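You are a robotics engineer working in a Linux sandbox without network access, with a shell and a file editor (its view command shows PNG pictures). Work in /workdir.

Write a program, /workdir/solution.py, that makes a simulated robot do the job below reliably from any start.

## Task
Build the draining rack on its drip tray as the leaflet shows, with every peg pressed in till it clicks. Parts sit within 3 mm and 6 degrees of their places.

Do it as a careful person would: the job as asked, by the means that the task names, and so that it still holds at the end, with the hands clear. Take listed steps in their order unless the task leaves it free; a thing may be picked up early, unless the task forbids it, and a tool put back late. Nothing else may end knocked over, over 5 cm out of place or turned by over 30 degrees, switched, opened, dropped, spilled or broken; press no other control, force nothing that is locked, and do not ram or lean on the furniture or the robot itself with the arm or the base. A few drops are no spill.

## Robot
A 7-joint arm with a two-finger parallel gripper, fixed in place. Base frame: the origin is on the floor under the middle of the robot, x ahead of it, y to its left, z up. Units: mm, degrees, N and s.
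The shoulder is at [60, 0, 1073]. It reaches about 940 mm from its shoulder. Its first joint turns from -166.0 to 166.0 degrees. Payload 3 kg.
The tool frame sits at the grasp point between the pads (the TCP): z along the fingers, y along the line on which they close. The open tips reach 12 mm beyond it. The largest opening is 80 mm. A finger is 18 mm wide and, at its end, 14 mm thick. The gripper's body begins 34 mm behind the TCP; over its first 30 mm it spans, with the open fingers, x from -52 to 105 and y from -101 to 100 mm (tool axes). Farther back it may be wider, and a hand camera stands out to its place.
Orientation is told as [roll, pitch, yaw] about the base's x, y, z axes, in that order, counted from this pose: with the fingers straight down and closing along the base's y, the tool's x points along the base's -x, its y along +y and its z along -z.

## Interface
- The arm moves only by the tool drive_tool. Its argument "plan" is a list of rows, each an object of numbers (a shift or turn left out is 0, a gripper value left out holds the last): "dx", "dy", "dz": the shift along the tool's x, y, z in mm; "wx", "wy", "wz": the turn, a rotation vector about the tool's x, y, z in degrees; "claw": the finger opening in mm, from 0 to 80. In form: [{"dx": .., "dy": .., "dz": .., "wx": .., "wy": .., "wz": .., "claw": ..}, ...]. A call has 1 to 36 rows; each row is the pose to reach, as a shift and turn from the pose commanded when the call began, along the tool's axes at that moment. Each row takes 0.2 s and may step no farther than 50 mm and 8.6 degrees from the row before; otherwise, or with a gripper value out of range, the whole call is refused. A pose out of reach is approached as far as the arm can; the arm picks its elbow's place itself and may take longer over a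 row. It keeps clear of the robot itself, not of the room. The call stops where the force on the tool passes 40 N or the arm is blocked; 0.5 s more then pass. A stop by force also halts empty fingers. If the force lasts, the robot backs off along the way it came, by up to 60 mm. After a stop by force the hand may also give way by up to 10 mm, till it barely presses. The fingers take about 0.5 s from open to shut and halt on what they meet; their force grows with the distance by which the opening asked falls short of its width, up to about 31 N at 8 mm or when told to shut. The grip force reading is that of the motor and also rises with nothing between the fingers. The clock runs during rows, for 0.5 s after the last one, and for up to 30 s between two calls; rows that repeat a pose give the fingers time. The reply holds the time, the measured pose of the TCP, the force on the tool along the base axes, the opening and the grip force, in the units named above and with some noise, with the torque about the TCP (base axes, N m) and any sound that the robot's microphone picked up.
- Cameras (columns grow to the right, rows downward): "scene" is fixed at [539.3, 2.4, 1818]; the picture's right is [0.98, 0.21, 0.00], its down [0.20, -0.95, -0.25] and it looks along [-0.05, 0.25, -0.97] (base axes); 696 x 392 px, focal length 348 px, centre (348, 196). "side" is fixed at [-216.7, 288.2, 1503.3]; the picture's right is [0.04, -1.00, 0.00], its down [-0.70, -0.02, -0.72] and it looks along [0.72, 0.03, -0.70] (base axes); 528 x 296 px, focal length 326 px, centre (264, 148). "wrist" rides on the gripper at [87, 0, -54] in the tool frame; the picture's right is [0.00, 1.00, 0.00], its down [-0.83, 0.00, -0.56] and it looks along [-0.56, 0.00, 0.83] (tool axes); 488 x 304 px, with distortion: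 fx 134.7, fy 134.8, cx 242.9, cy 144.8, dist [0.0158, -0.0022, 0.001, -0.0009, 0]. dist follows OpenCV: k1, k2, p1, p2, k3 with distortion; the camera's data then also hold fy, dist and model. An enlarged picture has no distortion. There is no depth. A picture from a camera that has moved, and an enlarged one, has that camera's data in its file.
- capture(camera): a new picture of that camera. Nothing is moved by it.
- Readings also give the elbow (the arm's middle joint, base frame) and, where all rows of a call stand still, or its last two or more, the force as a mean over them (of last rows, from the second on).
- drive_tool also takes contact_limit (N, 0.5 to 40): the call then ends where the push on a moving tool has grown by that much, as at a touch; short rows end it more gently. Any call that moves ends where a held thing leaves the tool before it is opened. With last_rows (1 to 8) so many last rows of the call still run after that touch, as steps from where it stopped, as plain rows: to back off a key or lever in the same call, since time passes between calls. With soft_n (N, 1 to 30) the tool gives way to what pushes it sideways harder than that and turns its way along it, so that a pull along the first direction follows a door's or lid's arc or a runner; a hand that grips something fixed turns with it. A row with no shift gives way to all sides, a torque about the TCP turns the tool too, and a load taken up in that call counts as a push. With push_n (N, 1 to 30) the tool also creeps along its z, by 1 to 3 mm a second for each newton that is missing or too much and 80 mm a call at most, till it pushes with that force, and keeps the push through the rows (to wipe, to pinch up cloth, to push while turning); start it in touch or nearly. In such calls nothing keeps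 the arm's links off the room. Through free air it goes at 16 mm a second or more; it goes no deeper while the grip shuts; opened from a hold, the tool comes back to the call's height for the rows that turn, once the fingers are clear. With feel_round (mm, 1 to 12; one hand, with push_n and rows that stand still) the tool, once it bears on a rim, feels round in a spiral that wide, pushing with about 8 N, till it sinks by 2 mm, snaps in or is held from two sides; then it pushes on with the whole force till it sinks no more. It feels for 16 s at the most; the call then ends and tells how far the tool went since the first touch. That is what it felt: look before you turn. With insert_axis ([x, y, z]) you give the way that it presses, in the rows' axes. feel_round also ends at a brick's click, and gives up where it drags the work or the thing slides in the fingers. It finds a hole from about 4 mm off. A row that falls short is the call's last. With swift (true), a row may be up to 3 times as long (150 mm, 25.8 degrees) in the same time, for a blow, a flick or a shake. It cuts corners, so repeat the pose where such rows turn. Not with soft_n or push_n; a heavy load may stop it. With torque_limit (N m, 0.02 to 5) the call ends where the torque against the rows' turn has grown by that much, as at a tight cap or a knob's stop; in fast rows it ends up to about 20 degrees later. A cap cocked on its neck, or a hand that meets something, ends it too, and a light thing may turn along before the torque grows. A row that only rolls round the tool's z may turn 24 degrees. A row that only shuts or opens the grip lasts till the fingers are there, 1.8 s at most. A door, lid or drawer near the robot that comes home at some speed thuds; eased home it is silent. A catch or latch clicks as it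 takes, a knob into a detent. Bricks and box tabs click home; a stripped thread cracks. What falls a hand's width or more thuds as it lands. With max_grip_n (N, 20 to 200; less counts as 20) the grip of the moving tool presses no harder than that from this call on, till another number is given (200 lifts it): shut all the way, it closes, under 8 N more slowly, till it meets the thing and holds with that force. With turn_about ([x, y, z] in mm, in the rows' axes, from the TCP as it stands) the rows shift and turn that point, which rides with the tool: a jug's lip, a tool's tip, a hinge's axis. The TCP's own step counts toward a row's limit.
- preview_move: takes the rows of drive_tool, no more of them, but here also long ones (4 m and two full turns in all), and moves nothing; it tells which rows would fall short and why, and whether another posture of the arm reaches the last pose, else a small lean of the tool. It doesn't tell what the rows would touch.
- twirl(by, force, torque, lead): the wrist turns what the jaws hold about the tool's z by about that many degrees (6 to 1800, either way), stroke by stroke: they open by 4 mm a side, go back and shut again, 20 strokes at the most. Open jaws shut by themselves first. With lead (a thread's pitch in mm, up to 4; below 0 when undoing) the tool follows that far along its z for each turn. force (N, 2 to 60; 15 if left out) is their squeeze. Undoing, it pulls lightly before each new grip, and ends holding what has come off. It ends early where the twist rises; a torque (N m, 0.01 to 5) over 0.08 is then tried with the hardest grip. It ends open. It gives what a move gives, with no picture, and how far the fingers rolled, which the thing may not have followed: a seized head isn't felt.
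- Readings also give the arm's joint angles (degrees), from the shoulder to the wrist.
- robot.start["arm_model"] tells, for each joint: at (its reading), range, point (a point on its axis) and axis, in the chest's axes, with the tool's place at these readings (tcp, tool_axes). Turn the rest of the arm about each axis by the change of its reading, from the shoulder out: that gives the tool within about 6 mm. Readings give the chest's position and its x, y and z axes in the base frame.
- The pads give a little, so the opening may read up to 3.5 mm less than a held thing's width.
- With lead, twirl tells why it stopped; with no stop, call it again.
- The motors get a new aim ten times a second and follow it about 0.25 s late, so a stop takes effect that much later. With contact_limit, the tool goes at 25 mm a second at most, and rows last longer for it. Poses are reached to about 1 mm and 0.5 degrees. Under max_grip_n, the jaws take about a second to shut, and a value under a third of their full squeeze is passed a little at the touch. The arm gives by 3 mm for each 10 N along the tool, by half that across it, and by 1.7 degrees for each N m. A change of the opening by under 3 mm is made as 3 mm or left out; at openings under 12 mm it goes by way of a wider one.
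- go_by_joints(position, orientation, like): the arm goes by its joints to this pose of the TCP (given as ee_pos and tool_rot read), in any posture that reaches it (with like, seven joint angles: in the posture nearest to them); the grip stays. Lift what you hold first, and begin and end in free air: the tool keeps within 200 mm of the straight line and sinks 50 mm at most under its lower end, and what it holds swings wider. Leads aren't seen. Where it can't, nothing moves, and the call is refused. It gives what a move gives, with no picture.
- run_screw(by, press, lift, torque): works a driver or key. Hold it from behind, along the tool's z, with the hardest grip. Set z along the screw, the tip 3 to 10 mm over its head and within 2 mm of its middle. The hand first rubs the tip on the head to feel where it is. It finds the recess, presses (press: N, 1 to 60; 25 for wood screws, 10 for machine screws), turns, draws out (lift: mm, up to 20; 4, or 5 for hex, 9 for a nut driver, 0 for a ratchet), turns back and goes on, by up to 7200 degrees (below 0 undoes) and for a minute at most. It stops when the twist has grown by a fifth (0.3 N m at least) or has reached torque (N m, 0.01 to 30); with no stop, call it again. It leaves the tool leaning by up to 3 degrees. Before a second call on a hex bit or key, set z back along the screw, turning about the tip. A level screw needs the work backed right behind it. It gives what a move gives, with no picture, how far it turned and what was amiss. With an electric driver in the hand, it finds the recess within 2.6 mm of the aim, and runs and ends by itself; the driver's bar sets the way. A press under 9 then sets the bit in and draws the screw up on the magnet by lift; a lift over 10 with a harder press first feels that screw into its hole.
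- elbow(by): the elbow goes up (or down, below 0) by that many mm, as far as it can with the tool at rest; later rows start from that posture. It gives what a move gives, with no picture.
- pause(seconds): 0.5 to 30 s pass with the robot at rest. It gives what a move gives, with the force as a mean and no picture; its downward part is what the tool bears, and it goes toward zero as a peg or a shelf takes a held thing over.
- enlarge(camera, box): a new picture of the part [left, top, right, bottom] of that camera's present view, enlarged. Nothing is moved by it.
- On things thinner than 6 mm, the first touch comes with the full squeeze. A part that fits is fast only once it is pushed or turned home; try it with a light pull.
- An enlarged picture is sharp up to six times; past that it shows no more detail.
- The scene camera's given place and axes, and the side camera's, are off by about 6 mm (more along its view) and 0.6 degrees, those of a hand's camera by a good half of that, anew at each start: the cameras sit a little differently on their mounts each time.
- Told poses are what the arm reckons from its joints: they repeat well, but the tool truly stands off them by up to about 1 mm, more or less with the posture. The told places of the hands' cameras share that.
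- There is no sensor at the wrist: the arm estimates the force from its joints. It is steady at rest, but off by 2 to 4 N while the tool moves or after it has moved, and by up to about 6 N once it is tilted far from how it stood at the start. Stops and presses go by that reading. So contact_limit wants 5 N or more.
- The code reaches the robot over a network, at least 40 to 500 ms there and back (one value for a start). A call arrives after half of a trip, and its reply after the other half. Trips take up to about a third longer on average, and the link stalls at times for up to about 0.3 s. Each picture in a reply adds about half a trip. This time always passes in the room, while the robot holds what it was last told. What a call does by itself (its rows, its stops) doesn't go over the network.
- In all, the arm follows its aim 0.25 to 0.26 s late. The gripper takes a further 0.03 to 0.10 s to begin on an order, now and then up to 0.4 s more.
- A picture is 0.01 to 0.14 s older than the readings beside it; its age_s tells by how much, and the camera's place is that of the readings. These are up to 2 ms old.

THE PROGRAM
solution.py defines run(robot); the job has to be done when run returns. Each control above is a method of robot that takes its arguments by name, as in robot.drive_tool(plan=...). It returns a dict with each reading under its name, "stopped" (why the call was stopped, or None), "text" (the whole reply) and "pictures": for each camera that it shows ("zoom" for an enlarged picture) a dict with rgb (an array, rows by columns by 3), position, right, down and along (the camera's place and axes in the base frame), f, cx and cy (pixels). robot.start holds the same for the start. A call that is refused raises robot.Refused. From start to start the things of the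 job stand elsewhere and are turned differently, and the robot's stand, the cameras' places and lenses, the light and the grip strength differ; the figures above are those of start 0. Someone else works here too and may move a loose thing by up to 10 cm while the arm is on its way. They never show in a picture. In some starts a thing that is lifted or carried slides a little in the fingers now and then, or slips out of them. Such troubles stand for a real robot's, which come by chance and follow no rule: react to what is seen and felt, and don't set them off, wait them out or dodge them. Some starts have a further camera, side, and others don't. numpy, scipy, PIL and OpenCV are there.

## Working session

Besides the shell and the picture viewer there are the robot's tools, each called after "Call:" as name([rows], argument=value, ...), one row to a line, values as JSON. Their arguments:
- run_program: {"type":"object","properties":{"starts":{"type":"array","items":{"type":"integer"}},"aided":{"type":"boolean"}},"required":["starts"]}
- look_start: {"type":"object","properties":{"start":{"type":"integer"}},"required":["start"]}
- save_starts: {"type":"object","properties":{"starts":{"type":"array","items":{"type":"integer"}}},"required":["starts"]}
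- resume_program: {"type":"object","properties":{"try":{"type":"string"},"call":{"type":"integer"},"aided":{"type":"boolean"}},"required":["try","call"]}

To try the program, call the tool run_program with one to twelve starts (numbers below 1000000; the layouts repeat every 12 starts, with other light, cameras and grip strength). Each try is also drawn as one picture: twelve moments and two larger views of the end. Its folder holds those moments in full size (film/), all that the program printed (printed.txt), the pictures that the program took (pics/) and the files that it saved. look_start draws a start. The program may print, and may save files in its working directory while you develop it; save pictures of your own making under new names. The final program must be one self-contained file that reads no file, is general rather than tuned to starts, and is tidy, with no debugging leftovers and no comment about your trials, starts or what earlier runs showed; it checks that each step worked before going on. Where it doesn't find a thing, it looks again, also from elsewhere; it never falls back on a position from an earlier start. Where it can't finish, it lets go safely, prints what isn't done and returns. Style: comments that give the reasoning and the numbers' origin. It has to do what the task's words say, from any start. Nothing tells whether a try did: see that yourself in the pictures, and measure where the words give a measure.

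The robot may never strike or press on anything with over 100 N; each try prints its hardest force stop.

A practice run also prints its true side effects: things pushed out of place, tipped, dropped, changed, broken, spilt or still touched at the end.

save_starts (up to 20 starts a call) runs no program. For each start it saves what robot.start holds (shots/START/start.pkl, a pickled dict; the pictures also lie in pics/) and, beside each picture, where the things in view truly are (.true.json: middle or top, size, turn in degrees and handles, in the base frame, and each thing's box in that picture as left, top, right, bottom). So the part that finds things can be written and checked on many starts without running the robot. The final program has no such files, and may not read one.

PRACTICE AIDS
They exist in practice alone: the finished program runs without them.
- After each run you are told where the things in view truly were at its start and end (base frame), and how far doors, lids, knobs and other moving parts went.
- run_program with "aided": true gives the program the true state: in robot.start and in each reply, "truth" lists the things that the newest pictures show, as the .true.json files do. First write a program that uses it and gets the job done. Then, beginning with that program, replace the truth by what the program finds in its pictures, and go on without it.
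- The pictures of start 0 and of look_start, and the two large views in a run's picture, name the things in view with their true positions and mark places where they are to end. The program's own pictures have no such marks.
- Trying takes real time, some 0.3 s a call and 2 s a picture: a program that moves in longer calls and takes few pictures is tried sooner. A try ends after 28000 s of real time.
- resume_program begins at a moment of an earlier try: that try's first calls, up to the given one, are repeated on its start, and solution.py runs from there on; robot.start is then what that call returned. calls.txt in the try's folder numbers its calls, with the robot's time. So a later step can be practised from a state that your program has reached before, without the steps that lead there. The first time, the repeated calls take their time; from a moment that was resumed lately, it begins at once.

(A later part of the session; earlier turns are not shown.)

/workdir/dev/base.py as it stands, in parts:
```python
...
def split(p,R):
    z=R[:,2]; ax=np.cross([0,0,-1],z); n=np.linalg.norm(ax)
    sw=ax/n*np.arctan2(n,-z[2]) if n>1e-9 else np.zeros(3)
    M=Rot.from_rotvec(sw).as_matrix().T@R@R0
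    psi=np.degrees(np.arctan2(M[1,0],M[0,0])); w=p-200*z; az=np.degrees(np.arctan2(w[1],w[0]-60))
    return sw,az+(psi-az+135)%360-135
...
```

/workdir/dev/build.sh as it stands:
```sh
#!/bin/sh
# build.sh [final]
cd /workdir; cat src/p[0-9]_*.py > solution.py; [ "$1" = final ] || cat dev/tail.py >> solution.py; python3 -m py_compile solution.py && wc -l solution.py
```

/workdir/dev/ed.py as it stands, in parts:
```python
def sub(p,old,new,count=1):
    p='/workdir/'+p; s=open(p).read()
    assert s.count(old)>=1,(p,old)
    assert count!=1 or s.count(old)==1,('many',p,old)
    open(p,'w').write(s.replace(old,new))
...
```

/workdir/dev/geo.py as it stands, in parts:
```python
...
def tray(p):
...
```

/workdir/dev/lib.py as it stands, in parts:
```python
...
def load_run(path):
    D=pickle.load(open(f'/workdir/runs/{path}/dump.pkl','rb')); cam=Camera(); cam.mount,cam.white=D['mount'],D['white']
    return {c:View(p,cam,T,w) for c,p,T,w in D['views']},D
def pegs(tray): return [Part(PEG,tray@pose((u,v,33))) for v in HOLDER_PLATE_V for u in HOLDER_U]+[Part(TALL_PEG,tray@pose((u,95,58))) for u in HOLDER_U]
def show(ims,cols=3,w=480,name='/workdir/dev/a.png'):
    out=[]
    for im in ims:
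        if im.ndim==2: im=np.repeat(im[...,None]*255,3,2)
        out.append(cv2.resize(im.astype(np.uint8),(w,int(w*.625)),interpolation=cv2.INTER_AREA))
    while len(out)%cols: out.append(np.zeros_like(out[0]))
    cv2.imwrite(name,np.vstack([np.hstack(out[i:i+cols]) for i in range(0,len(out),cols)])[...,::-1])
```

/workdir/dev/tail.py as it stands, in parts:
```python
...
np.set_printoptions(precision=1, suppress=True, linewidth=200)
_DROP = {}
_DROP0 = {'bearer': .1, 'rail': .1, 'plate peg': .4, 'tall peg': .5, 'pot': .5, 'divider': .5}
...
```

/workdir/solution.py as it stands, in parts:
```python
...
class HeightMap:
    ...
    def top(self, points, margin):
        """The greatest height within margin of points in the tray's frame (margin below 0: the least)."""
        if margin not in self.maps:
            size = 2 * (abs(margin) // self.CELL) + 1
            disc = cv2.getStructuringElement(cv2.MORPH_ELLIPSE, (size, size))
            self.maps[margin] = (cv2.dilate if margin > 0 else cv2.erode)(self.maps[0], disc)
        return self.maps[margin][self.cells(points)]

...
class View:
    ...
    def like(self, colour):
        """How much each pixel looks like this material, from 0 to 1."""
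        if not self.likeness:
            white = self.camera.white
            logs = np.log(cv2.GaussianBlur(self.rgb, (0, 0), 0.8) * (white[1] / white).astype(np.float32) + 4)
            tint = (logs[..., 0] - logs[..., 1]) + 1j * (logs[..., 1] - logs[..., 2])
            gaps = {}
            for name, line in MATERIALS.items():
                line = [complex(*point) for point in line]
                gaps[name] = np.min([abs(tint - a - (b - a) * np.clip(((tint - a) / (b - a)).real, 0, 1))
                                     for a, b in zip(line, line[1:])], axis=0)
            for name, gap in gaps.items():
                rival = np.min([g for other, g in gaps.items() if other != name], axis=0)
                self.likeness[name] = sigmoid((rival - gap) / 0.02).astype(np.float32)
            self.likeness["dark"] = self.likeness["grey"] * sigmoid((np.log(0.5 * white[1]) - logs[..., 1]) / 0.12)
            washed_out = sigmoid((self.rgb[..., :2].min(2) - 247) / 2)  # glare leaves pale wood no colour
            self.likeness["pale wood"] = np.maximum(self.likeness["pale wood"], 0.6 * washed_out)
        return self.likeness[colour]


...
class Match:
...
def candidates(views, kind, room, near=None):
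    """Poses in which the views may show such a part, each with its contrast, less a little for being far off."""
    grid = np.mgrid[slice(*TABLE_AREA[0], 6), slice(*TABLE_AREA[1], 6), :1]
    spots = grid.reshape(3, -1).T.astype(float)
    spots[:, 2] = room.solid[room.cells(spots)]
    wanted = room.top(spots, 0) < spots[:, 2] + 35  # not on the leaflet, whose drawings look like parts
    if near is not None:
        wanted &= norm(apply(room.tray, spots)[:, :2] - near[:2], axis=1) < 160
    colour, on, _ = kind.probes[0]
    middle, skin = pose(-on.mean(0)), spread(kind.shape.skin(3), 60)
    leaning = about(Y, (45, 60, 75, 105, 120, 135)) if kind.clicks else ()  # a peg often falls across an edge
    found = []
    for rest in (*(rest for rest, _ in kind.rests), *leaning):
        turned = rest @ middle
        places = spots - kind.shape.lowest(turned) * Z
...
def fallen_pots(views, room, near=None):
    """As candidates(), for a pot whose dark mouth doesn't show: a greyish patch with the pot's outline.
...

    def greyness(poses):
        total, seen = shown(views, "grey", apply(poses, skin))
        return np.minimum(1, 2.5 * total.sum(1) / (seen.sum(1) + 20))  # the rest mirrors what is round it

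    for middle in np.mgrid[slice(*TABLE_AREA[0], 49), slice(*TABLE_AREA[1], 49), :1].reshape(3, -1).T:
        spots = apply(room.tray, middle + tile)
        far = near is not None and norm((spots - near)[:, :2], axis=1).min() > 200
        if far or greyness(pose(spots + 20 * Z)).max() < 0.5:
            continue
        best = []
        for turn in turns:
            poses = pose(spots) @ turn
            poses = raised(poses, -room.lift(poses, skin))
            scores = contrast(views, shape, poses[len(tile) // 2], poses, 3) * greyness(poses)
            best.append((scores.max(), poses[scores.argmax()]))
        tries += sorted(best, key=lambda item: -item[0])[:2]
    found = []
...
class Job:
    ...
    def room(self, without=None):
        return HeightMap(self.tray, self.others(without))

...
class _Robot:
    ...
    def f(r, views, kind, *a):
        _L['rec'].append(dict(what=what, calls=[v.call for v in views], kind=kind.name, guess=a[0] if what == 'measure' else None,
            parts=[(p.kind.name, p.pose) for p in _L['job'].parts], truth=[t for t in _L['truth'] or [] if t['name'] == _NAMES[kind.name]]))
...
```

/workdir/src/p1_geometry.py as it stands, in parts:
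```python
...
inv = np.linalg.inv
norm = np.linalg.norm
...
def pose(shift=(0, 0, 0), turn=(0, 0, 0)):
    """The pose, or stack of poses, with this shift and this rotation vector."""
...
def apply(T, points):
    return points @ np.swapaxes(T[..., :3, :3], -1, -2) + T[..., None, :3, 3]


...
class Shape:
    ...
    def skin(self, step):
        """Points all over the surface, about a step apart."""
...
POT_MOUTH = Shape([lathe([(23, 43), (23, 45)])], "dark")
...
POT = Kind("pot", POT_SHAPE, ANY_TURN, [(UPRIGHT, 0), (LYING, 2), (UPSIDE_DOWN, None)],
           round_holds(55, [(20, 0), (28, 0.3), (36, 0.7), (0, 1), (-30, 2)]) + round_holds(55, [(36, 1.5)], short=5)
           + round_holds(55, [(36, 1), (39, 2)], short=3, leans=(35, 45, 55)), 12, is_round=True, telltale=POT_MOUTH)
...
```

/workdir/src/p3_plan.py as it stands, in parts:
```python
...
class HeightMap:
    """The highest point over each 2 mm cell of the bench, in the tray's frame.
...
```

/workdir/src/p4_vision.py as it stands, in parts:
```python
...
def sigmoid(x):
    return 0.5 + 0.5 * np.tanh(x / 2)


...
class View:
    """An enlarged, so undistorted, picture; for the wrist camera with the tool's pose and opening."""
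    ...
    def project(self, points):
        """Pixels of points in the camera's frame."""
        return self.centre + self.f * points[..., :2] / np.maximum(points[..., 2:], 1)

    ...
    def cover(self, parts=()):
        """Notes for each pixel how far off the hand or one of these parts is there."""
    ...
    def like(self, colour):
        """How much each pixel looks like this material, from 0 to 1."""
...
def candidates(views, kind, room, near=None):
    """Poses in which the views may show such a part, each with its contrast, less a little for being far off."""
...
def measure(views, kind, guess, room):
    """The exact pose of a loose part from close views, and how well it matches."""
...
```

```bash
cd /workdir; sed -n 95,360p src/p1_geometry.py
```

```text
DOWN = about(Y, 180)  # the tool at roll, pitch and yaw 0


# --------------------------------------------------------------------------------------------- shapes

def prism(profile, half_width):
    return np.array([(x, y, z) for x, z in profile for y in (-half_width, half_width)], float)


def block(xs, ys, zs):
    return np.array(list(itertools.product(xs, ys, zs)), float)


def lathe(profile, x=0, y=0):
    """A round body from (radius, height) pairs; with 36 sides it is true to 0.4 % of the radius."""
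    a = np.radians(np.arange(0, 360, 10))
    return np.vstack([np.c_[x + r * np.cos(a), y + r * np.sin(a), np.full(len(a), z)] for r, z in profile])


class Shape:
    """A body of convex pieces with their colours. Marks are flat outlines on it: (corners, facing, colour)."""

    def __init__(self, pieces, colours=None, marks=()):
        self.pieces, self.marks = pieces, marks
        self.colours = colours if isinstance(colours, list) else [colours] * len(pieces)
        self.planes = [np.unique(ConvexHull(p).equations.round(6), axis=0) for p in pieces]
        self.skins = {}

    def lowest(self, T):
        return apply(T, np.vstack(self.pieces))[..., 2].min(-1)

    def distance(self, points):
        """About how far the points are outside the body (inside: below 0)."""
        return np.min([(points @ p[:, :3].T + p[:, 3]).max(-1) for p in self.planes], axis=0)

    def skin(self, step):
        """Points all over the surface, about a step apart."""
        if step not in self.skins:
            points = []
            for piece, planes in zip(self.pieces, self.planes):
                ticks = [np.linspace(a, b, int(np.ceil((b - a) / step)) + 1)
                         for a, b in zip(piece.min(0), piece.max(0))]
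                grid = np.stack(np.meshgrid(*ticks), -1).reshape(-1, 3)
                gaps = grid @ planes[:, :3].T + planes[:, 3]
                gap, normal = gaps.max(1), planes[gaps.argmax(1), :3]
                points.append((grid - gap[:, None] * normal)[abs(gap) < 0.6 * step])
            points = np.vstack(points)
            self.skins[step] = points[abs(self.distance(points)) < 0.3]
        return self.skins[step]


# All sizes below were measured by fitting these models to close pictures from many sides.

def notched_bar(half_length, notch, side):
    """The pieces of a 20 x 26 bar with two notches, 21.4 wide and 7 deep, above (side 1) or below."""
    a, b, end = notch - 10.7, notch + 10.7, half_length
    outer = [(b, 6), (b, 11), (b + 2, 13), (end, 13), (end, 6)]
    middle = [(-a, 6), (-a, 11), (2 - a, 13), (a - 2, 13), (a, 11), (a, 6)]
    pieces = [block((-end, end), (-10, 10), (-13, 6)), prism(middle, 10),
              prism(outer, 10), prism(outer, 10) * (-1, 1, 1)]
    return [piece * (1, 1, side) for piece in pieces]


def bar_creases(half_length, notch, side):
    """The outlines of such a bar's flat face and of the three lands opposite, and its long side edges."""
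    lands = [(-half_length, -notch - 12.7), (12.7 - notch, notch - 12.7), (notch + 12.7, half_length)]
    faces = [(xs, side) for xs in lands] + [((-half_length, half_length), -side)]
    return ([(block(xs, (-10, 10), (13 * up,)), up * Z, None) for xs, up in faces]
            + [(block(xs, (10 * y,), (13 * up,)), y * Y, None) for xs, up in faces for y in (-1, 1)])


SEAT_U, NOTCH_V, HOLES, PEG_IN_RAIL = 92, 42.5, (-63, -21, 21, 63), 38
RING, SOCKETS, DIVIDER_IN_POT = (173, 45), ((150, -55), (198, -55)), pose(13 * Z)

# Parts have their origin in their middle and z up as they stand in the rack.
BEARER_SHAPE = Shape(notched_bar(80, NOTCH_V, 1), "red wood", bar_creases(80, NOTCH_V, 1))
RAIL_SHAPE = Shape(notched_bar(112, SEAT_U, -1), "pale wood",
                   bar_creases(112, SEAT_U, -1) + [(lathe([(6.3, 13)], x), Z, None) for x in HOLES])
# A peg only clicks with its foot down. The foot has a sharp chamfer; a plate peg's top is rounded.
FOOT = [(4.3, -40), (6, -37.7)]
PEG_SHAPE = Shape([lathe(FOOT + [(6, 37.6), (5.5, 39.1), (4, 40)])], "pale wood",
                  [(lathe([(4.5, 40 * end)]), end * Z, None) for end in (1, -1)])
TALL_PEG_SHAPE = Shape([lathe([(r, z - 25) for r, z in FOOT] + [(6, 40)]),
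                        lathe([(6, 40), (8.5, 44), (8.5, 58), (5.8, 65)])],
                       ["pale wood", "green"], [(lathe([(5.8, 65)]), Z, None)])
# The pot's wall mirrors what is round it; only its mouth has a colour of its own.
POT_BODY = Shape([lathe([(27.5, -45), (27.5, 45)])], None,
                 [(lathe([(27.5, 45 * end)]), end * Z, None) for end in (1, -1)])
POT_SHAPE = Shape(POT_BODY.pieces, None, POT_BODY.marks + [(lathe([(25, 45)]), Z, "dark")])
POT_MOUTH = Shape([lathe([(23, 43), (23, 45)])], "dark")
DIVIDER_SHAPE = Shape([lathe([(24, -54), (24, -49)]),
                       block((-22, 22), (-1.5, 1.5), (-49, 30)), block((-1.5, 1.5), (-22, 22), (-49, 30)),
                       lathe([(7, 30), (7, 51.6), (4.6, 54)])], "green")
# In the pot all mirrors green, so there only its knob and the tops of its fins are looked for, by brightness.
DIVIDER_TOP = Shape(DIVIDER_SHAPE.pieces[-1:], None,
                    [(apply(about(Z, yaw), block((9, 22), (-1.5, 1.5), (30,))), Z, None) for yaw in range(0, 360, 90)])


def tray_fittings():
    """The green brackets, ring and sockets on the tray."""
    def stop(gap, u, v, yaw):
        profile = [(gap, 0), (gap + 5, 0), (gap + 5, 10), (gap + 2, 10), (gap, 7)]
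        return apply(pose((u, v, 0), yaw * Z), prism(profile, 7))

    pieces = [lathe([(32, 0), (32, 11.7)], *RING)]
    pieces += [lathe([(11, 0), (11, 18), (10, 19)], *socket) for socket in SOCKETS]
    for u, side in itertools.product((-SEAT_U, SEAT_U), (-1, 1)):
        pieces += [stop(10.65, u, 68 * side, 0), stop(10.65, u, 68 * side, 180), stop(80.7, u, 0, 90 * side)]
    return Shape(pieces, "green")


# The tray's frame: the origin on its floor under the rack's middle, u (x) toward the ring's end and
# v (y) toward the ring's side. The tray stands loose on the board that bears the peg holder, on a table.
# Areas are (u range, v range).
FITTINGS = tray_fittings()
TRAY_AREA, RIM_Z = ((-115, 225), (-100, 100)), 7.5
BOARD_AREA, BOARD_Z = ((-375, 485), (-185, 149)), -7
TABLE_AREA, TABLE_Z = ((-565, 680), (-220, 300)), -22  # as far as a part may lie on it
ELBOW_ROOM = 690  # along u, either way: to the wall at one end, and the crockery on the next table at the other
HOLDER_U, HOLDER_PLATE_V, HOLDER_TALL_V = (280, 330), (-125, -70, -15, 40), 95
HOLDER = Shape([block((u - 14, u + 14), (-146, 116), (BOARD_Z, BOARD_Z + 16)) for u in HOLDER_U])

# The gripper in the tool frame: body, box on its back, camera, camera stalk and flange.
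HAND = Shape([block((-22, 22), (-101, 101), (-100, -34)), block((-52, -20), (-20, 20), (-90, -35)),
              block((68, 108), (-18, 18), (-80, -35)),
              prism([(68, -60), (100, -80), (48, -150), (20, -130)], 12), lathe([(48, -160), (48, -100)])])
FINGER = Shape([block((-9, 9), (0, 14), (-8, 12)),
                np.vstack([block((-9, 9), (7, 14), (-8,)), block((-10, 10), (7, 26), (-20, -36))])])
FINGER_TIP = block((-9, 0, 9), range(0, 15, 2), (12,))


def both_fingers(points, opening):
    """Points of one finger, given from its pad's face, on both fingers at this opening (or openings)."""
    one = points + np.multiply.outer(opening, Y / 2)[..., None, :]
    return np.concatenate([one, one * (1, -1, 1)], -2)


# ---------------------------------------------------------------------------------------- kinds of parts

def spread(points, count):
    """So many of the points, each as far as can be from the ones before."""
    chosen, gaps = [], norm(points - points.mean(0), axis=1)
    for _ in range(count):
        chosen.append(points[gaps.argmax()])
        gaps = np.minimum(gaps, norm(points - chosen[-1], axis=1))
    return np.array(chosen)


@dataclass(eq=False)
class Kind:
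    name: str
    shape: Shape
    symmetries: np.ndarray  # turns that leave the part the same
    rests: list             # (turn from upright, cost of putting it down so or None) for each way it can lie
    holds: list             # (tool in the part's frame, width between the pads, cost)
    entry: float            # how far below the mouth of its seat it ends
    clicks: bool = False
    is_round: bool = False
    is_bar: bool = False
    telltale: Shape = None  # what to search for by colour, if not the whole shape

    def on_rim(self, tools):
        """Which of these holds keep the finger tips short of a round part's axis."""
        return self.is_round & (norm(tools[..., :2, 3], axis=-1) > 12)

    def is_at(self, T, target):
        """Whether a part at T is within the task's 3 mm and 6 degrees of the target, with 2 degrees to spare."""
        turns = norm(turn_of(inv(target) @ T @ self.symmetries), axis=1)
        turn = angle(T[:3, 2], target[:3, 2]) if self.is_round else turns.min()
        return norm((T - target)[:3, 3]) < 3 and turn < 4

    def foot(self, T):
        """The middle of the lower end, with the part at T."""
        return T[:3, 3] + T[:3, 2] * self.shape.lowest(UPRIGHT)

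    @cached_property
    def probes(self):
        """For each colour: points where the part shows it, and points 8 mm off the part, where it doesn't."""
        shape, rng, probes = self.telltale or self.shape, np.random.default_rng(0), []
        for colour in dict.fromkeys(shape.colours):
            on = Shape([p for p, c in zip(shape.pieces, shape.colours) if c == colour]).skin(2)
            off = on + rng.normal(0, 7, on.shape)
            off = off[abs(shape.distance(off) - 8) < 2]
            probes.append((colour, spread(on, 40), spread(off, 40)))
        return probes

    @cached_property
    def grips(self):
        """Holds that keep the part off the hand: poses (hold, symmetry, 4, 4), widths and costs."""
        tools, widths, costs = (np.array(column) for column in zip(*self.holds))
        skin = self.shape.skin(4)
        skin = skin[::max(1, len(skin) // 600)]
        fits = np.array([HAND.distance(apply(inv(tool), skin)).min() > 3 for tool in tools])
        return self.symmetries @ tools[fits, None], widths[fits], costs[fits]


MOST_SLIDE = 27  # a part that slides any farther in the fingers is out of them


def bar_holds(along):
    """Across either pair of faces, from any side, at several places, leans and depths."""
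    holds = []
    for roll, x, sink, lean, flip in itertools.product(
            (0, 90, 180), along, (10, 5, 0, -3, -8), (-60, -45, -30, -15, 0, 15, 30, 45, 60), (0, 180)):
        height, width = (20, 26) if roll == 90 else (26, 20)
        if sink < 0 and (lean or abs(x) > 20):
            continue  # the very tips of the pads hold a bar only near its middle
        tool = about(X, roll) @ pose((x, 0, height / 2 - sink), lean * Y) @ about(Z, flip) @ DOWN
        holds.append((tool, width, abs(x) / 40 + {10: 0, 5: 0.4, 0: 0.9, -3: 1.4, -8: 6}[sink]))
    return holds


def round_holds(width, heights, spins=(0,), short=0, leans=(*range(0, 60, 10), *range(60, 181, 15))):
    """Across a round part, at (height, cost) pairs along it, at leans from its axis, so far short of that axis."""
    return [(about(Z, spin) @ pose((side * short, 0, z), side * lean * Y) @ DOWN, width, cost)
            for (z, cost), spin, lean, side in itertools.product(heights, spins, leans, (1, -1))
            if side == 1 or lean % 180]


def tip_holds(width, heights, axis_height, leans):
    """For a thin part that lies on the bench: the finger tips, 18 wide and 12 long, stay 0.7 above that."""
    return [hold for lean in leans for hold in round_holds(
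        width, heights, leans=[lean], short=np.dot((9, 12), abs(about(Z, lean)[:2, 0])) + 0.7 - axis_height)]


def pegged_rail(count):
    """A rail with its first pegs in. They keep the hand off its middle, but then one of them is a handle."""
    pegs = [pose((x, 0, PEG_IN_RAIL)) for x in HOLES[:count]]
    shape = Shape(RAIL_SHAPE.pieces + [apply(T, PEG_SHAPE.pieces[0].clip((-6, -6, -25), None)) for T in pegs],
                  "pale wood", RAIL_SHAPE.marks[:len(RAIL_SHAPE.marks) - len(HOLES)])
    handles = round_holds(12, [(16, 0.5)], spins=(0, 180), leans=(0, 15, 30, 45))
    holds = RAIL.holds + [(T @ tool, width, cost) for T in pegs[1:3] for tool, width, cost in handles]
    return Kind("rail", shape, pose()[None], [(UPRIGHT, 0), (about(X, 90), 3), (about(X, -90), 3)],
                holds, RAIL.entry, is_bar=True)


ANY_TURN, QUARTER_TURNS, HALF_TURNS = (about(Z, np.arange(0, 360, step)) for step in (15, 90, 180))
UPRIGHT, LYING, UPSIDE_DOWN = pose(), about(Y, 90), about(X, 180)
BAR_RESTS = [(UPRIGHT, 0), (about(X, 90), 0), (UPSIDE_DOWN, 1), (about(Y, 90), 1)]

BEARER = Kind("bearer", BEARER_SHAPE, HALF_TURNS, BAR_RESTS, bar_holds((-65, -20, 0, 20, 65)), 10, is_bar=True)
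RAIL = Kind("rail", RAIL_SHAPE, HALF_TURNS, BAR_RESTS, bar_holds((-72, -42, -20, 0, 20, 42, 72)), 14, is_bar=True)
RAILS = [RAIL] + [pegged_rail(count) for count in (1, 2, 3, 4)]
# Deep holds cost least: they keep a part that slides a little. A peg that lies along the tray's low rim
# can just be pinched with one finger resting on that rim.
PEG = Kind("plate peg", PEG_SHAPE, ANY_TURN, [(UPRIGHT, 3), (LYING, 0), (UPSIDE_DOWN, 4)],
           round_holds(12, [(12, 0), (20, 1), (30, 2), (0, 2), (-20, 2)])
           + tip_holds(12, [(z, 3) for z in (30, 15, 0, -15, -30)], 6, (45, 60, 75, 105, 120, 135))
           + tip_holds(12, [(z, 3 + abs(z) / 100) for z in range(-35, 36, 5)], 6, [90])
           + tip_holds(12, [(z, 6) for z in (25, 12, 0, -12, -25)], 6 - RIM_Z, [90]),
           15, clicks=True, is_round=True)
TALL_PEG = Kind("tall peg", TALL_PEG_SHAPE, ANY_TURN, [(UPRIGHT, 3), (about(Y, 88.8), 0)],
                round_holds(17, [(46, 0), (52, 0.5)]) + round_holds(12, [(20, 1), (-20, 4), (-56, 5)])
                + tip_holds(17, [(50, 2)], 8.5, range(45, 136, 15))
                + tip_holds(12, [(15, 3), (-20, 3), (-56, 5)], 7, range(45, 136, 15))
                + tip_holds(12, [(z, 4) for z in range(-57, 30, 6)], 7, [90]),
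                19, clicks=True, is_round=True)
POT = Kind("pot", POT_SHAPE, ANY_TURN, [(UPRIGHT, 0), (LYING, 2), (UPSIDE_DOWN, None)],
           round_holds(55, [(20, 0), (28, 0.3), (36, 0.7), (0, 1), (-30, 2)]) + round_holds(55, [(36, 1.5)], short=5)
           + round_holds(55, [(36, 1), (39, 2)], short=3, leans=(35, 45, 55)), 12, is_round=True, telltale=POT_MOUTH)
# A lying divider rests on its disc and on two fins, with the knob 5.5 degrees down. It is taken by its knob,
# or by its disc where the knob is hemmed in.
DIVIDER = Kind("divider", DIVIDER_SHAPE, QUARTER_TURNS,
               [(UPRIGHT, 0), (about(Y, 95.5) @ about(Z, 45), 0)],
               round_holds(14, [(47, 0)], range(0, 90, 15))
               + round_holds(48, [(-51.5, 4)], (30, 45, 60), leans=range(60, 121, 15)), 86)
```

```bash
cd /workdir/dev; cat > t_pot9.py <<'E'
from lib import *
V,D=load_run('054_start18009'); tray=D['tray']
recs=[r for r in D['rec'] if r['what']=='candidates' and r['kind']=='pot']
ims=[]
for r in recs[:3]:
    print(r['calls'], r['truth'] and r['truth'][0]['centre'])
    t=pose(r['truth'][0]['centre']) if r['truth'] else None
    for c in r['calls']:
        v=V[c]
        if t is None: continue
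        p=v.project(apply(inv(v.pose),apply(t,np.array([[0,0,45.]]))))[0]
        if (p>20).all() and (p<v.size-20).all():
            x,y=p.astype(int); sl=np.s_[max(0,y-50):y+50,max(0,x-80):x+80]
            cells,ins=v.cells(apply(inv(v.pose)@t,POT_MOUTH.skin(4)))
            rgb=v.rgb[cells][ins]*(v.camera.white[1]/v.camera.white); lg=np.log(rgb+4)
            print('  ',c,'dark %.2f grey %.2f board %.2f'%tuple(v.like(k)[cells][ins].mean() for k in('dark','grey','board')),np.median(rgb,0),np.median(lg[:,0]-lg[:,1]).round(2),np.median(lg[:,1]-lg[:,2]).round(2),v.camera.white)
            ims+=[v.rgb[sl],v.like('dark')[sl]]
show(ims,cols=6,w=240)
E
python3 t_pot9.py
```

```text
[20, 22, 24, 26, 29, 31] [932.0, 62.0, 790.0]
   26 dark 0.35 grey 0.38 board 0.50 [19.25 18.   17.7 ] 0.06 0.02 [204. 187. 169.]
   29 dark 0.37 grey 0.39 board 0.47 [23.83 22.   22.13] 0.04 0.02 [204. 187. 169.]
   31 dark 0.57 grey 0.59 board 0.39 [34.83 34.   34.3 ] 0.04 0.0 [204. 187. 169.]
[482, 484] [896.0, 93.0, 790.0]
   482 dark 0.11 grey 0.14 board 0.80 [28.88 25.   23.24] 0.12 0.06 [204. 187. 169.]
   484 dark 0.19 grey 0.24 board 0.73 [44.   41.   38.73] 0.07 0.02 [204. 187. 169.]
[486, 488] [896.0, 93.0, 790.0]
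   486 dark 0.08 grey 0.13 board 0.81 [30.25 26.   23.24] 0.12 0.07 [204. 187. 169.]
   488 dark 0.28 grey 0.34 board 0.65 [49.5  45.   44.26] 0.06 0.02 [204. 187. 169.]
```

View /workdir/dev/a.png

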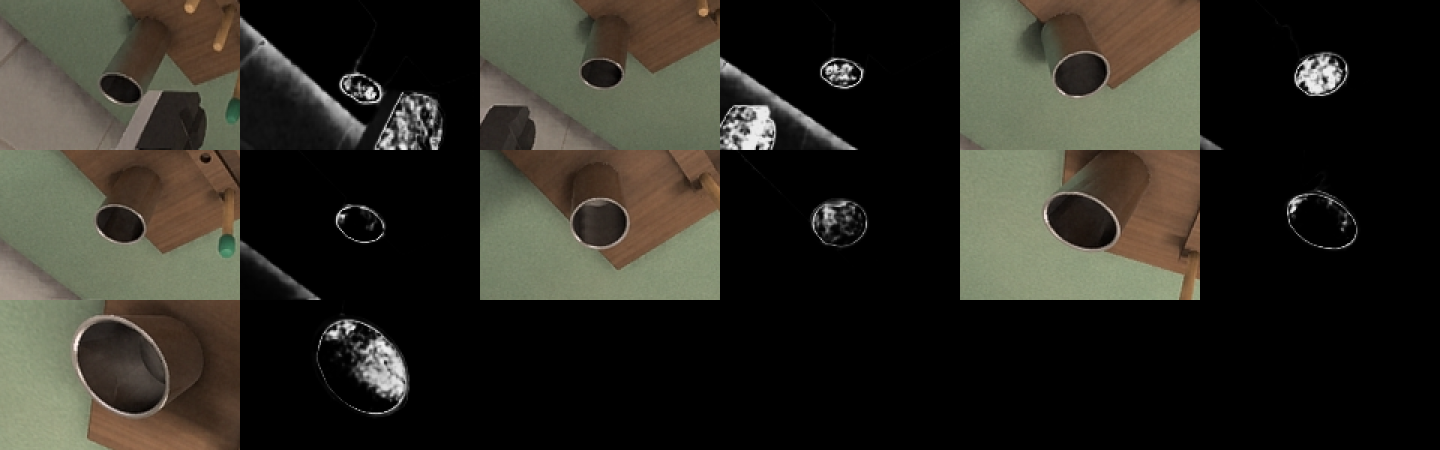

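```bash
cd /workdir/dev; ls; ls ../runs/*/dump.pkl | wc -l; cat > t_mouth.py <<'E'
from lib import *
import os
from multiprocessing import Pool
def one(f):
    run=f.split('/')[-2]
    try: V,D=load_run(run)
    except Exception as e: return
    recs=[r for r in D.get('rec',[]) if r['what']=='candidates' and r['kind']=='pot']
    m=[r for r in D.get('rec',[]) if r['what']=='measure' and r['kind']=='pot']
    if not recs or not m or not m[0]['truth']: return
    t=pose(m[0]['truth'][0]['centre']); tray=D['tray']; out=[]; bd=[]
    floor=apply(tray,np.mgrid[-370:480:4,-180:145:4,-7:-6].reshape(3,-1).T.astype(float))
    for c in recs[0]['calls']:
        v=V[c]; v.cover(); 
        cells,ins=v.cells(apply(inv(v.pose)@t,POT_MOUTH.skin(4))); ins&=v.depths[cells]>1e6
        w=v.camera.white
        if ins.mean()>.9:
            rgb=v.rgb[cells][ins]*(w[1]/w); lg=np.log(rgb+4)
            out.append((v.like('dark')[cells][ins].mean(),np.median(rgb[:,1])/w[1],np.median(lg[:,0]-lg[:,1]),np.median(lg[:,1]-lg[:,2])))
        cells,ins=v.cells(apply(inv(v.pose),floor)); ins&=(v.depths[cells]>1e6)&(v.like('board')[cells]>.5)
        bd+=list(v.rgb[cells][ins][:,1]/w[1])
    if not out: return
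    return run,np.mean(out,0),np.min(out,0),np.max(out,0),np.percentile(bd,[1,5,50])
with Pool(4) as p: R=[r for r in p.map(one,sorted(glob.glob('../runs/*/dump.pkl'))) if r]
seen=set()
R=[r for r in R if r[0].split('start')[1] not in seen and not seen.add(r[0].split('start')[1])]
R.sort(key=lambda r:r[1][0]); print(len(R))
for r in R[:14]+R[-3:]: print(*r)
print('mouth bright',np.percentile([r[1][1] for r in R],[0,25,50,75,100]),'board1%',np.percentile([r[4][0] for r in R],[0,25,50,100]),'board5%',np.percentile([r[4][1] for r in R],[0,25,50,100]),'board50',np.percentile([r[4][2] for r in R],[0,25,50,100]))
E
nproc; time python3 t_mouth.py
```

```text
a.png
b.png
base.py
build.sh
cal.pkl
cal12.pkl
col.py
colours.pkl
e1.py
ed.py
ends.py
ends2.py
exp1.py
exp_lay.py
exp_miss.py
exp_one.py
exp_pot.py
exp_w.py
f0.png
f0.txt
f5.png
f6.png
fm.sh
g2.py
g3.py
g4.py
g5.py
g6.py
geo.py
go_on.py
h1.txt
h2.txt
holds.py
ids.txt
joints.py
kin_test.py
lg.sh
lib.py
m0.png
m1.png
mc.pkl
mc0.pkl
misses.py
mont.py
montage.py
o1.txt
o2.txt
odd.py
p10.pkl
p10b.pkl
p10c.pkl
pick.py
rect.py
res.py
sees.py
solution_016_dev.py
t1.py
t2.py
t3.py
t4.py
t5.py
t6.py
t7.pkl
t7.py
t_aim.py
t_c2.py
t_c3.py
t_cal.py
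t_far.py
t_find.py
t_h2.py
t_h3.py
t_h4.py
t_h5.py
t_hold.py
t_last.py
t_like.py
t_m43.py
t_m43b.py
t_m43c.py
t_m43d.py
t_mc.py
t_miss.py
t_mouth.py
t_mouth2.py
t_plan.py
t_pot.py
t_pot2.py
t_pot3.py
t_pot9.py
t_press.py
t_resc.py
t_slid.py
t_sq.py
tail.py
truths.py
131
2
93
044_start12002 [0.37 0.11 0.05 0.  ] [0.27 0.09 0.03 0.  ] [0.51 0.15 0.06 0.  ] [0.19 0.25 0.45]
054_start18009 [0.42 0.13 0.05 0.01] [0.33 0.09 0.04 0.  ] [0.57 0.18 0.07 0.02] [0.19 0.27 0.47]
039_start8409 [0.47 0.12 0.05 0.01] [0.37 0.09 0.04 0.  ] [0.56 0.19 0.06 0.01] [0.17 0.25 0.48]
031_start7201 [ 0.51  0.1  -0.03 -0.04] [ 0.46  0.09 -0.04 -0.05] [ 0.55  0.12 -0.03 -0.03] [0.16 0.24 0.44]
052_start15602 [0.55 0.11 0.02 0.01] [0.52 0.09 0.02 0.  ] [0.58 0.14 0.02 0.02] [0.18 0.25 0.45]
052_start15601 [0.57 0.1  0.02 0.03] [0.52 0.1  0.02 0.02] [0.61 0.11 0.03 0.04] [0.19 0.25 0.43]
024_start4801 [ 0.58  0.11 -0.02 -0.01] [ 0.45  0.1  -0.03 -0.01] [ 0.7   0.12 -0.   -0.01] [0.17 0.26 0.45]
041_start9617 [ 0.6   0.09 -0.02 -0.01] [ 0.57  0.08 -0.02 -0.01] [ 0.65  0.1  -0.01 -0.01] [0.14 0.2  0.39]
029_start6007 [ 0.6   0.16 -0.02 -0.01] [ 0.52  0.11 -0.03 -0.02] [ 0.77  0.22 -0.    0.  ] [0.19 0.26 0.49]
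052_start15608 [ 0.62  0.15  0.04 -0.01] [ 0.58  0.13  0.04 -0.02] [ 0.67  0.17  0.04 -0.01] [0.16 0.23 0.45]
054_start18005 [0.63 0.11 0.03 0.01] [0.57 0.09 0.02 0.01] [0.74 0.14 0.04 0.02] [0.17 0.25 0.45]
018_start3602 [0.64 0.13 0.02 0.  ] [0.56 0.12 0.01 0.  ] [0.71 0.17 0.02 0.01] [0.2  0.26 0.46]
053_start16802 [0.64 0.11 0.   0.01] [ 0.58  0.09 -0.    0.  ] [0.71 0.12 0.01 0.02] [0.19 0.26 0.46]
014_start2406 [ 0.67  0.15  0.02 -0.01] [ 0.58  0.12  0.01 -0.01] [ 0.77  0.2   0.02 -0.01] [0.2  0.27 0.5 ]
039_start8400 [ 0.88  0.29 -0.   -0.03] [ 0.88  0.29 -0.   -0.03] [ 0.88  0.29 -0.   -0.03] [0.17 0.26 0.44]
031_start7200 [ 0.89  0.24  0.   -0.05] [ 0.89  0.24  0.   -0.05] [ 0.89  0.24  0.   -0.05] [0.17 0.24 0.43]
039_start8403 [ 0.9   0.28  0.01 -0.02] [ 0.9   0.28  0.01 -0.02] [ 0.9   0.28  0.01 -0.02] [0.19 0.27 0.47]
mouth bright [0.08 0.12 0.13 0.19 0.31] board1% [0.14 0.17 0.17 0.23] board5% [0.2  0.24 0.25 0.31] board50 [0.39 0.43 0.45 0.53]
real	0m15.080s
user	0m17.498s
sys	0m6.759s
```

```bash
cd /workdir/dev; sed -n 1,75p ../src/p3_plan.py; cat t_pot3.py | head -40; cat ed.py
```

```text
# ---------------------------------------------------------------------------------------------- room

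class HeightMap:
    """The highest point over each 2 mm cell of the bench, in the tray's frame.

    What is clear of this map at some pose is clear straight above it too, so the hand always comes
    from above and leaves upward.
    """

    CELL, ORIGIN, SIZE = 2, np.array([-900, -500]), (950, 550)

    def __init__(self, tray, parts):
        self.tray, self.to_tray = tray, inv(tray)
        ticks = [o + self.CELL * np.arange(n) for o, n in zip(self.ORIGIN, self.SIZE)]
        u, v = np.meshgrid(*ticks, indexing="ij")
        heights = np.full(self.SIZE, TABLE_Z, np.float32)
        heights[self.within(u, v, BOARD_AREA)] = BOARD_Z
        heights[self.within(u, v, TRAY_AREA)] = RIM_Z
        heights[self.within(u, v, TRAY_AREA, -4)] = 0
        things = [(FITTINGS, tray), (HOLDER, tray)] + [(part.kind.shape, part.pose) for part in parts]
        for shape, T in things:
            points = apply(self.to_tray @ T, shape.skin(1.5))
            np.maximum.at(heights, self.cells(points), points[:, 2])
        self.solid = heights
        # The leaflet leans back by about 50 degrees, somewhere behind the tray: a ramp keeps the hand off.
        ramp = np.minimum(TABLE_Z + (v - 160) * np.tan(np.radians(55)), 330)
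        behind = self.within(u, v, ((-450, 260), (160, 600)))
        self.maps = {0: np.where(behind, np.maximum(heights, ramp), heights).astype(np.float32)}

    @staticmethod
    def within(u, v, area, margin=0):
        (u0, u1), (v0, v1) = area
        return (u >= u0 - margin) & (u <= u1 + margin) & (v >= v0 - margin) & (v <= v1 + margin)

    def cells(self, points):
        return tuple(np.clip((points[..., k] - self.ORIGIN[k]) / self.CELL + 0.5, 0, self.SIZE[k] - 1).astype(int)
                     for k in (0, 1))

    def top(self, points, margin):
        """The greatest height within margin of points in the tray's frame (margin below 0: the least)."""
        if margin not in self.maps:
            size = 2 * (abs(margin) // self.CELL) + 1
            disc = cv2.getStructuringElement(cv2.MORPH_ELLIPSE, (size, size))
            self.maps[margin] = (cv2.dilate if margin > 0 else cv2.erode)(self.maps[0], disc)
        return self.maps[margin][self.cells(points)]

    def lift(self, T, points):
        """How far points that ride on the poses T stay above what is truly under them."""
        points = apply(self.to_tray @ T, points)
        return (points[..., 2] - self.solid[self.cells(points)]).min(-1)

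    def clearance(self, T, points, margin):
        """How far points that ride on the poses T stay above whatever lies within margin of them."""
        points = apply((self.to_tray @ T).astype(np.float32), points.astype(np.float32))
        return (points[..., 2] - self.top(points, margin)).min(-1)


# ------------------------------------------------------------------------------------------ planning

@dataclass
class Plan:
    pick: np.ndarray     # the tool where it takes the part
    opening: float       # of the fingers on their way down
    width: float         # of the part between them
    in_hand: np.ndarray  # the part in the tool's frame
    target: np.ndarray   # where the part goes
    final: bool          # whether that is its seat


class Planner:
    """Chooses how to hold a part, and where to put it down in between if no one hold does the job.

    Costs are rough grades: 0 is ideal, and putting a part down once more costs REGRIP.
from lib import *
KINDS=[BEARER,*RAILS,PEG,TALL_PEG,POT,DIVIDER]
run=sys.argv[1]; V,D=load_run(run); items=[]
st=D['states'][0]; parts=[Part(KINDS[k],np.array(T)) for k,T,*_ in st['parts'] if KINDS[k] is not POT]
room=HeightMap(D['tray'],parts); skin=spread(POT.shape.skin(3),100)
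for r in [r for r in D['rec'] if r['what']=='candidates'][:3]:
    vs=[V[c] for c in r['calls']]
    for v in vs: v.cover(parts)
    c=np.array(r['truth'][0]['centre'])
    T0=pose(c,(45)*Z)@about(Y,106)
    T,s=max((grope(vs,POT.shape,pose(c,y*Z)@about(Y,106),looseness(POT,T0,3.5)) for y in (15,30,45,60,75)),key=lambda x:x[1])
    def rep(T):
        total,seen=shown(vs,'grey',apply(T,skin)[None]); T2,m=fit_pose(vs,POT.shape,T,looseness(POT,T,2))
        return (inv(D['tray'])@T)[:3,3],'c %.2f grey %.2f'%(contrast(vs,POT.shape,T,T[None],1.5)[0],total.sum()/(seen.sum()+20)),'fit s%.2f d%.2f n%d'%(m.support,m.detail,m.length),'lift %.0f'%room.lift(T,skin)
    print('TRUE',*rep(T))
    f=sorted(fallen_pots(vs,room,c if len(vs)==2 else None),key=lambda x:-x[1])
    for T1,s in f[:8]: print('   %.2f'%s,*rep(T1))
def sub(p,old,new,count=1):
    p='/workdir/'+p; s=open(p).read()
    assert s.count(old)>=1,(p,old)
    assert count!=1 or s.count(old)==1,('many',p,old)
    open(p,'w').write(s.replace(old,new))
def between(p,a,b,new):
    p='/workdir/'+p; s=open(p).read(); i=s.index(a); j=s.index(b,i+1) if b else len(s)
    open(p,'w').write(s[:i]+new+s[j:])
G,A,P,V,J='src/p1_geometry.py','src/p2_arm.py','src/p3_plan.py','src/p4_vision.py','src/p5_job.py'
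```

```bash
cd /workdir/dev; mkdir -p ../bak/src_054; cp ../src/*.py ../bak/src_054/
cat > t_dark.py <<'E'
from lib import *
from multiprocessing import Pool
old=View.like
def variant(k):
    def like(self,colour):
        fresh=not self.likeness; old(self,'dark')
        if fresh and k:
            white=self.camera.white
            logs=np.log(cv2.GaussianBlur(self.rgb,(0,0),0.8)*(white[1]/white).astype(np.float32)+4)
            tint=(logs[...,0]-logs[...,1])+1j*(logs[...,1]-logs[...,2]); b=np.exp(logs[...,1])/white[1]
            if k==1: new=sigmoid(np.log(0.22/b)/0.12)
            if k==2: new=sigmoid((0.03-abs(tint)*b)/0.004)*sigmoid(np.log(0.33/b)/0.12)
            self.likeness['dark']=np.maximum(self.likeness['dark'],new).astype(np.float32)
        return self.likeness[colour]
    return like
def one(f):
    run=f.split('/')[-2]; res=[]
    for k in (0,1,2):
        View.like=variant(k)
        try: V,D=load_run(run)
        except Exception: return
        rec=D.get('rec',[]); tray=D['tray']
        recs=[r for r in rec if r['what']=='candidates' and r['kind']=='pot']; m=[r for r in rec if r['what']=='measure' and r['kind']=='pot']
        if not recs or not m or not m[0]['truth']: return
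        c=np.array(m[0]['truth'][0]['centre']); parts=pegs(tray); room=HeightMap(tray,parts); row=[]
        for i,r in enumerate(recs[:3] if '18009' in run else recs[:1]):
            vs=[V[x] for x in r['calls']]
            for v in vs: v.cover(parts[8:] if i else parts)
            if i: c=np.array(r['truth'][0]['centre'])
            f=candidates(vs,POT,room,c if i else None)
            row+=[max([s for T,s in f if norm(T[:3,3]-c)<12],default=0),max([s for T,s in f if norm(T[:3,3]-c)>40],default=0)]
        vs=[V[x] for x in m[0]['calls']]
        for v in vs: v.cover(parts)
        T,mt=measure(vs,POT,m[0]['guess'],room)
        res.append([mt.support,norm(T[:3,3]-m[0]['truth'][0]['centre'])]+row)
    return run,np.array(res)
fs={f.split('start')[1]:f for f in sorted(glob.glob('../runs/*/dump.pkl'))}
fs=[f for f in fs.values() if f.split('/')[-2]>'030']
with Pool(2) as p: R=[r for r in p.map(one,fs) if r]
R.sort(key=lambda r:r[1][0,2]); print(len(R))
for r in R[:10]: print(r[0],*r[1])
A=np.array([r[1][:,:4] for r in R]); print('mean',A.mean(0)); print('min',A.min(0)); print('max',A.max(0)); print('margin',np.sort(A[...,2]-A[...,3],0)[:4].T)
E
OMP_NUM_THREADS=1 timeout 560 python3 t_dark.py
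```

```text
66
038_start7203 [0.82 0.6  0.   0.  ] [0.82 0.59 0.   0.22] [0.81 0.6  0.   0.  ]
048_start12002 [0.91 3.57 0.   0.  ] [0.92 3.58 0.   0.37] [0.92 3.54 0.   0.66]
052_start15604 [0.89 1.66 0.58 0.25] [0.89 1.67 0.58 0.38] [0.9  1.67 0.6  0.24]
041_start9603 [0.79 0.8  0.59 0.  ] [0.83 0.72 0.59 0.4 ] [0.85 0.58 0.6  0.  ]
054_start18007 [0.79 1.37 0.6  0.31] [0.79 1.36 0.65 0.4 ] [0.79 1.36 0.65 0.31]
053_start16809 [0.81 1.29 0.61 0.32] [0.82 1.28 0.   0.41] [0.81 1.28 0.62 0.31]
039_start8404 [0.9  1.57 0.61 0.24] [0.9  1.6  0.62 0.29] [0.9  1.6  0.63 0.22]
052_start15608 [0.86 1.58 0.61 0.36] [0.86 1.57 0.65 0.41] [0.86 1.58 0.68 0.16]
050_start13207 [0.83 1.22 0.61 0.31] [0.83 1.22 0.62 0.35] [0.83 1.22 0.63 0.31]
052_start15601 [0.9  0.79 0.62 0.24] [0.91 0.8  0.68 0.28] [0.91 0.81 0.68 0.29]
mean [[0.87 1.33 0.64 0.25]
 [0.87 1.28 0.65 0.31]
 [0.87 1.31 0.66 0.28]]
min [[0.79 0.34 0.   0.  ]
 [0.77 0.33 0.   0.  ]
 [0.79 0.32 0.   0.  ]]
max [[0.94 4.07 0.73 0.45]
 [0.96 3.58 0.75 0.46]
 [0.96 4.16 0.76 0.66]]
margin [[ 0.    0.    0.24  0.24]
 [-0.41 -0.37 -0.22  0.19]
 [-0.66  0.    0.23  0.23]]
```

```bash
cd /workdir/dev; cat > t_dark2.py <<'E'
exec(open('t_dark.py').read().split('fs={')[0])
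for run in ('054_start18009','044_start12002','039_start8409'): print(run); print(one('../runs/%s/dump.pkl'%run)[1])
E
OMP_NUM_THREADS=1 python3 t_dark2.py; head -5 ../runs/048_start12002/log.txt | cut -c1-150; head -5 ../runs/038_start7203/log.txt | cut -c1-150
```

```text
054_start18009
[[0.87 1.39 0.64 0.   0.   0.27 0.   0.3 ]
 [0.87 1.39 0.68 0.   0.66 0.33 0.67 0.31]
 [0.87 1.4  0.72 0.33 0.67 0.31 0.7  0.18]]
044_start12002
[[0.79 2.02 0.64 0.33]
 [0.92 3.41 0.71 0.  ]
 [0.92 3.36 0.72 0.  ]]
039_start8409
[[0.82 2.04 0.63 0.23]
 [0.92 1.45 0.69 0.45]
 [0.92 1.42 0.7  0.29]]
  0   239 BRING plate peg seat 4
  4   244   see plate peg True [ 279.8 -125.1   33. ] up[-0.0, -0.0, 1.0] s0.83 d0.79 n264 c0.61 ERR[-0.3 -1.  -0.3] tilt 0/0 v001_platepeg
  5   244 PLAN plate peg lean 10>10 grip [-0. -0. 12.] open 36 FINAL [-62.1  42.5  63. ] up[0.0, 0.0, 1.0]
 12   256 FORCED [-1.3 -3.3]
 16   263   CARRY True [91, 90, 90, 101, 101, 101, 106, 106, 106, 106, 106, 94, 106, 106, 106, 114]
  0   635 BRING pot aside
  3   640   SQUARE [  2.  12.  27. 125.  -8.  44.  11.] [ 28.  11.   1. 125.   0.  44.   6.] None
  6   644   see pot True [ 212.1 -162.8   38.5] up[-0.0, -0.02, 1.0] s0.84 d0.81 n985 c0.68 ERR[-0.7 -0.4  0.7] tilt 1/0 v001_pot
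  7   644 PLAN pot lean 49>40 grip [ 0.  0. 28.] open 79 VIA [-225.  -140.    20.5] up[-1.0, 0.0, 0.0]
 19   670   hold d [-0.2  0.5 -0.2] [-0. -0.  0.] s0.73 d0.73 fits1 n 223 w 53.9 ERR[-1.1  0.4  0.5] tilt 90/89 EXP[-0.5  0.5  0.5] tilt 90/89 v002_ho
```

```bash
cd /workdir/dev; python3 - <<'E'
from ed import *
sub(V,'''            self.likeness["dark"] = self.likeness["grey"] * sigmoid((np.log(0.5 * white[1]) - logs[..., 1]) / 0.12)
''','''            # The pot's mouth is under half as bright as the tray. Where it is darkest, the little that it
            # mirrors of the board tints it; but tint times brightness stays about 0.02, and is 0.05 in a shadow.
            dimness = np.log(white[1]) - logs[..., 1]
            faint = sigmoid((0.03 - abs(tint) / np.exp(dimness)) / 0.004) * sigmoid((dimness - np.log(3)) / 0.12)
            dim_grey = self.likeness["grey"] * sigmoid((dimness - np.log(2)) / 0.12)
            self.likeness["dark"] = np.maximum(dim_grey, faint).astype(np.float32)
''')
sub(V,'''    wanted = room.top(spots, 0) < spots[:, 2] + 35  # not on the leaflet, whose drawings look like parts
''','''    wanted = ~room.under_leaflet(spots)
''')
sub(V,'''        if far or greyness(pose(spots + 20 * Z)).max() < 0.5:
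''','''        if far or room.under_leaflet(middle) or greyness(pose(spots + 20 * Z)).max() < 0.5:
''')
sub(P,'''    def lift(self, T, points):''','''    def under_leaflet(self, points):
        """Where, in the tray's frame, a search would only find the leaflet, whose drawings look like parts."""
        return self.top(points, 0) > self.solid[self.cells(points)] + 35

    def lift(self, T, points):''')
E
cat > t_dark3.py <<'E'
from lib import *
V,D=load_run('054_start18009'); tray=D['tray']; parts=pegs(tray)[8:]; room=HeightMap(tray,parts)
for r in [r for r in D['rec'] if r['what']=='candidates' and r['kind']=='pot'][1:]:
    vs=[V[x] for x in r['calls']]
    for v in vs: v.cover(parts)
    near=np.array([896.,93,790]) if len(vs)==2 else None
    for f in (candidates(vs,POT,room,near),fallen_pots(vs,room,near)):
        print(r['calls'],[('%.2f'%s,(inv(tray)@T)[:3,3].round().tolist()) for T,s in sorted(f,key=lambda x:-x[1])[:3]])
E
python3 t_dark3.py; ./build.sh; cd ..; sed -i "s/^_DROP = {}$/_DROP = {'pot': 1, 'divider': .6, 'rows': 22, 'seed': 5}/" solution.py; grep -n "^_DROP =" solution.py; awk 'length>120' src/*.py
```

```text
[482, 484] [('0.67', [431.0, 36.0, 31.0]), ('0.64', [425.0, 32.0, 37.0]), ('0.31', [512.0, 63.0, 18.0])]
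[482, 484] [('0.22', [197.0, 26.0, 53.0]), ('0.20', [205.0, 46.0, 41.0]), ('0.18', [197.0, 61.0, 37.0])]
[486, 488] [('0.70', [427.0, 33.0, 35.0]), ('0.28', [458.0, 51.0, 21.0]), ('0.18', [380.0, 111.0, 19.0])]
[486, 488] [('0.21', [210.0, 55.0, 38.0]), ('0.21', [211.0, 5.0, 38.0]), ('0.21', [198.0, 45.0, 51.0])]
[494, 496, 498, 500, 503, 505] [('0.69', [429.0, 34.0, 35.0]), ('0.68', [429.0, 35.0, 35.0]), ('0.66', [425.0, 33.0, 36.0])]
[494, 496, 498, 500, 503, 505] [('0.33', [-207.0, 194.0, 15.0]), ('0.32', [-194.0, 192.0, 16.0]), ('0.30', [543.0, -241.0, 6.0])]
[527, 529, 531, 533, 535, 537] [('0.71', [428.0, 35.0, 33.0]), ('0.31', [503.0, 73.0, 22.0]), ('0.26', [391.0, 44.0, 22.0])]
[527, 529, 531, 533, 535, 537] [('0.33', [31.0, -71.0, 39.0]), ('0.31', [-181.0, 194.0, 18.0]), ('0.31', [58.0, -2.0, 29.0])]
2322 solution.py
2178:_DROP = {'pot': 1, 'divider': .6, 'rows': 22, 'seed': 5}
```

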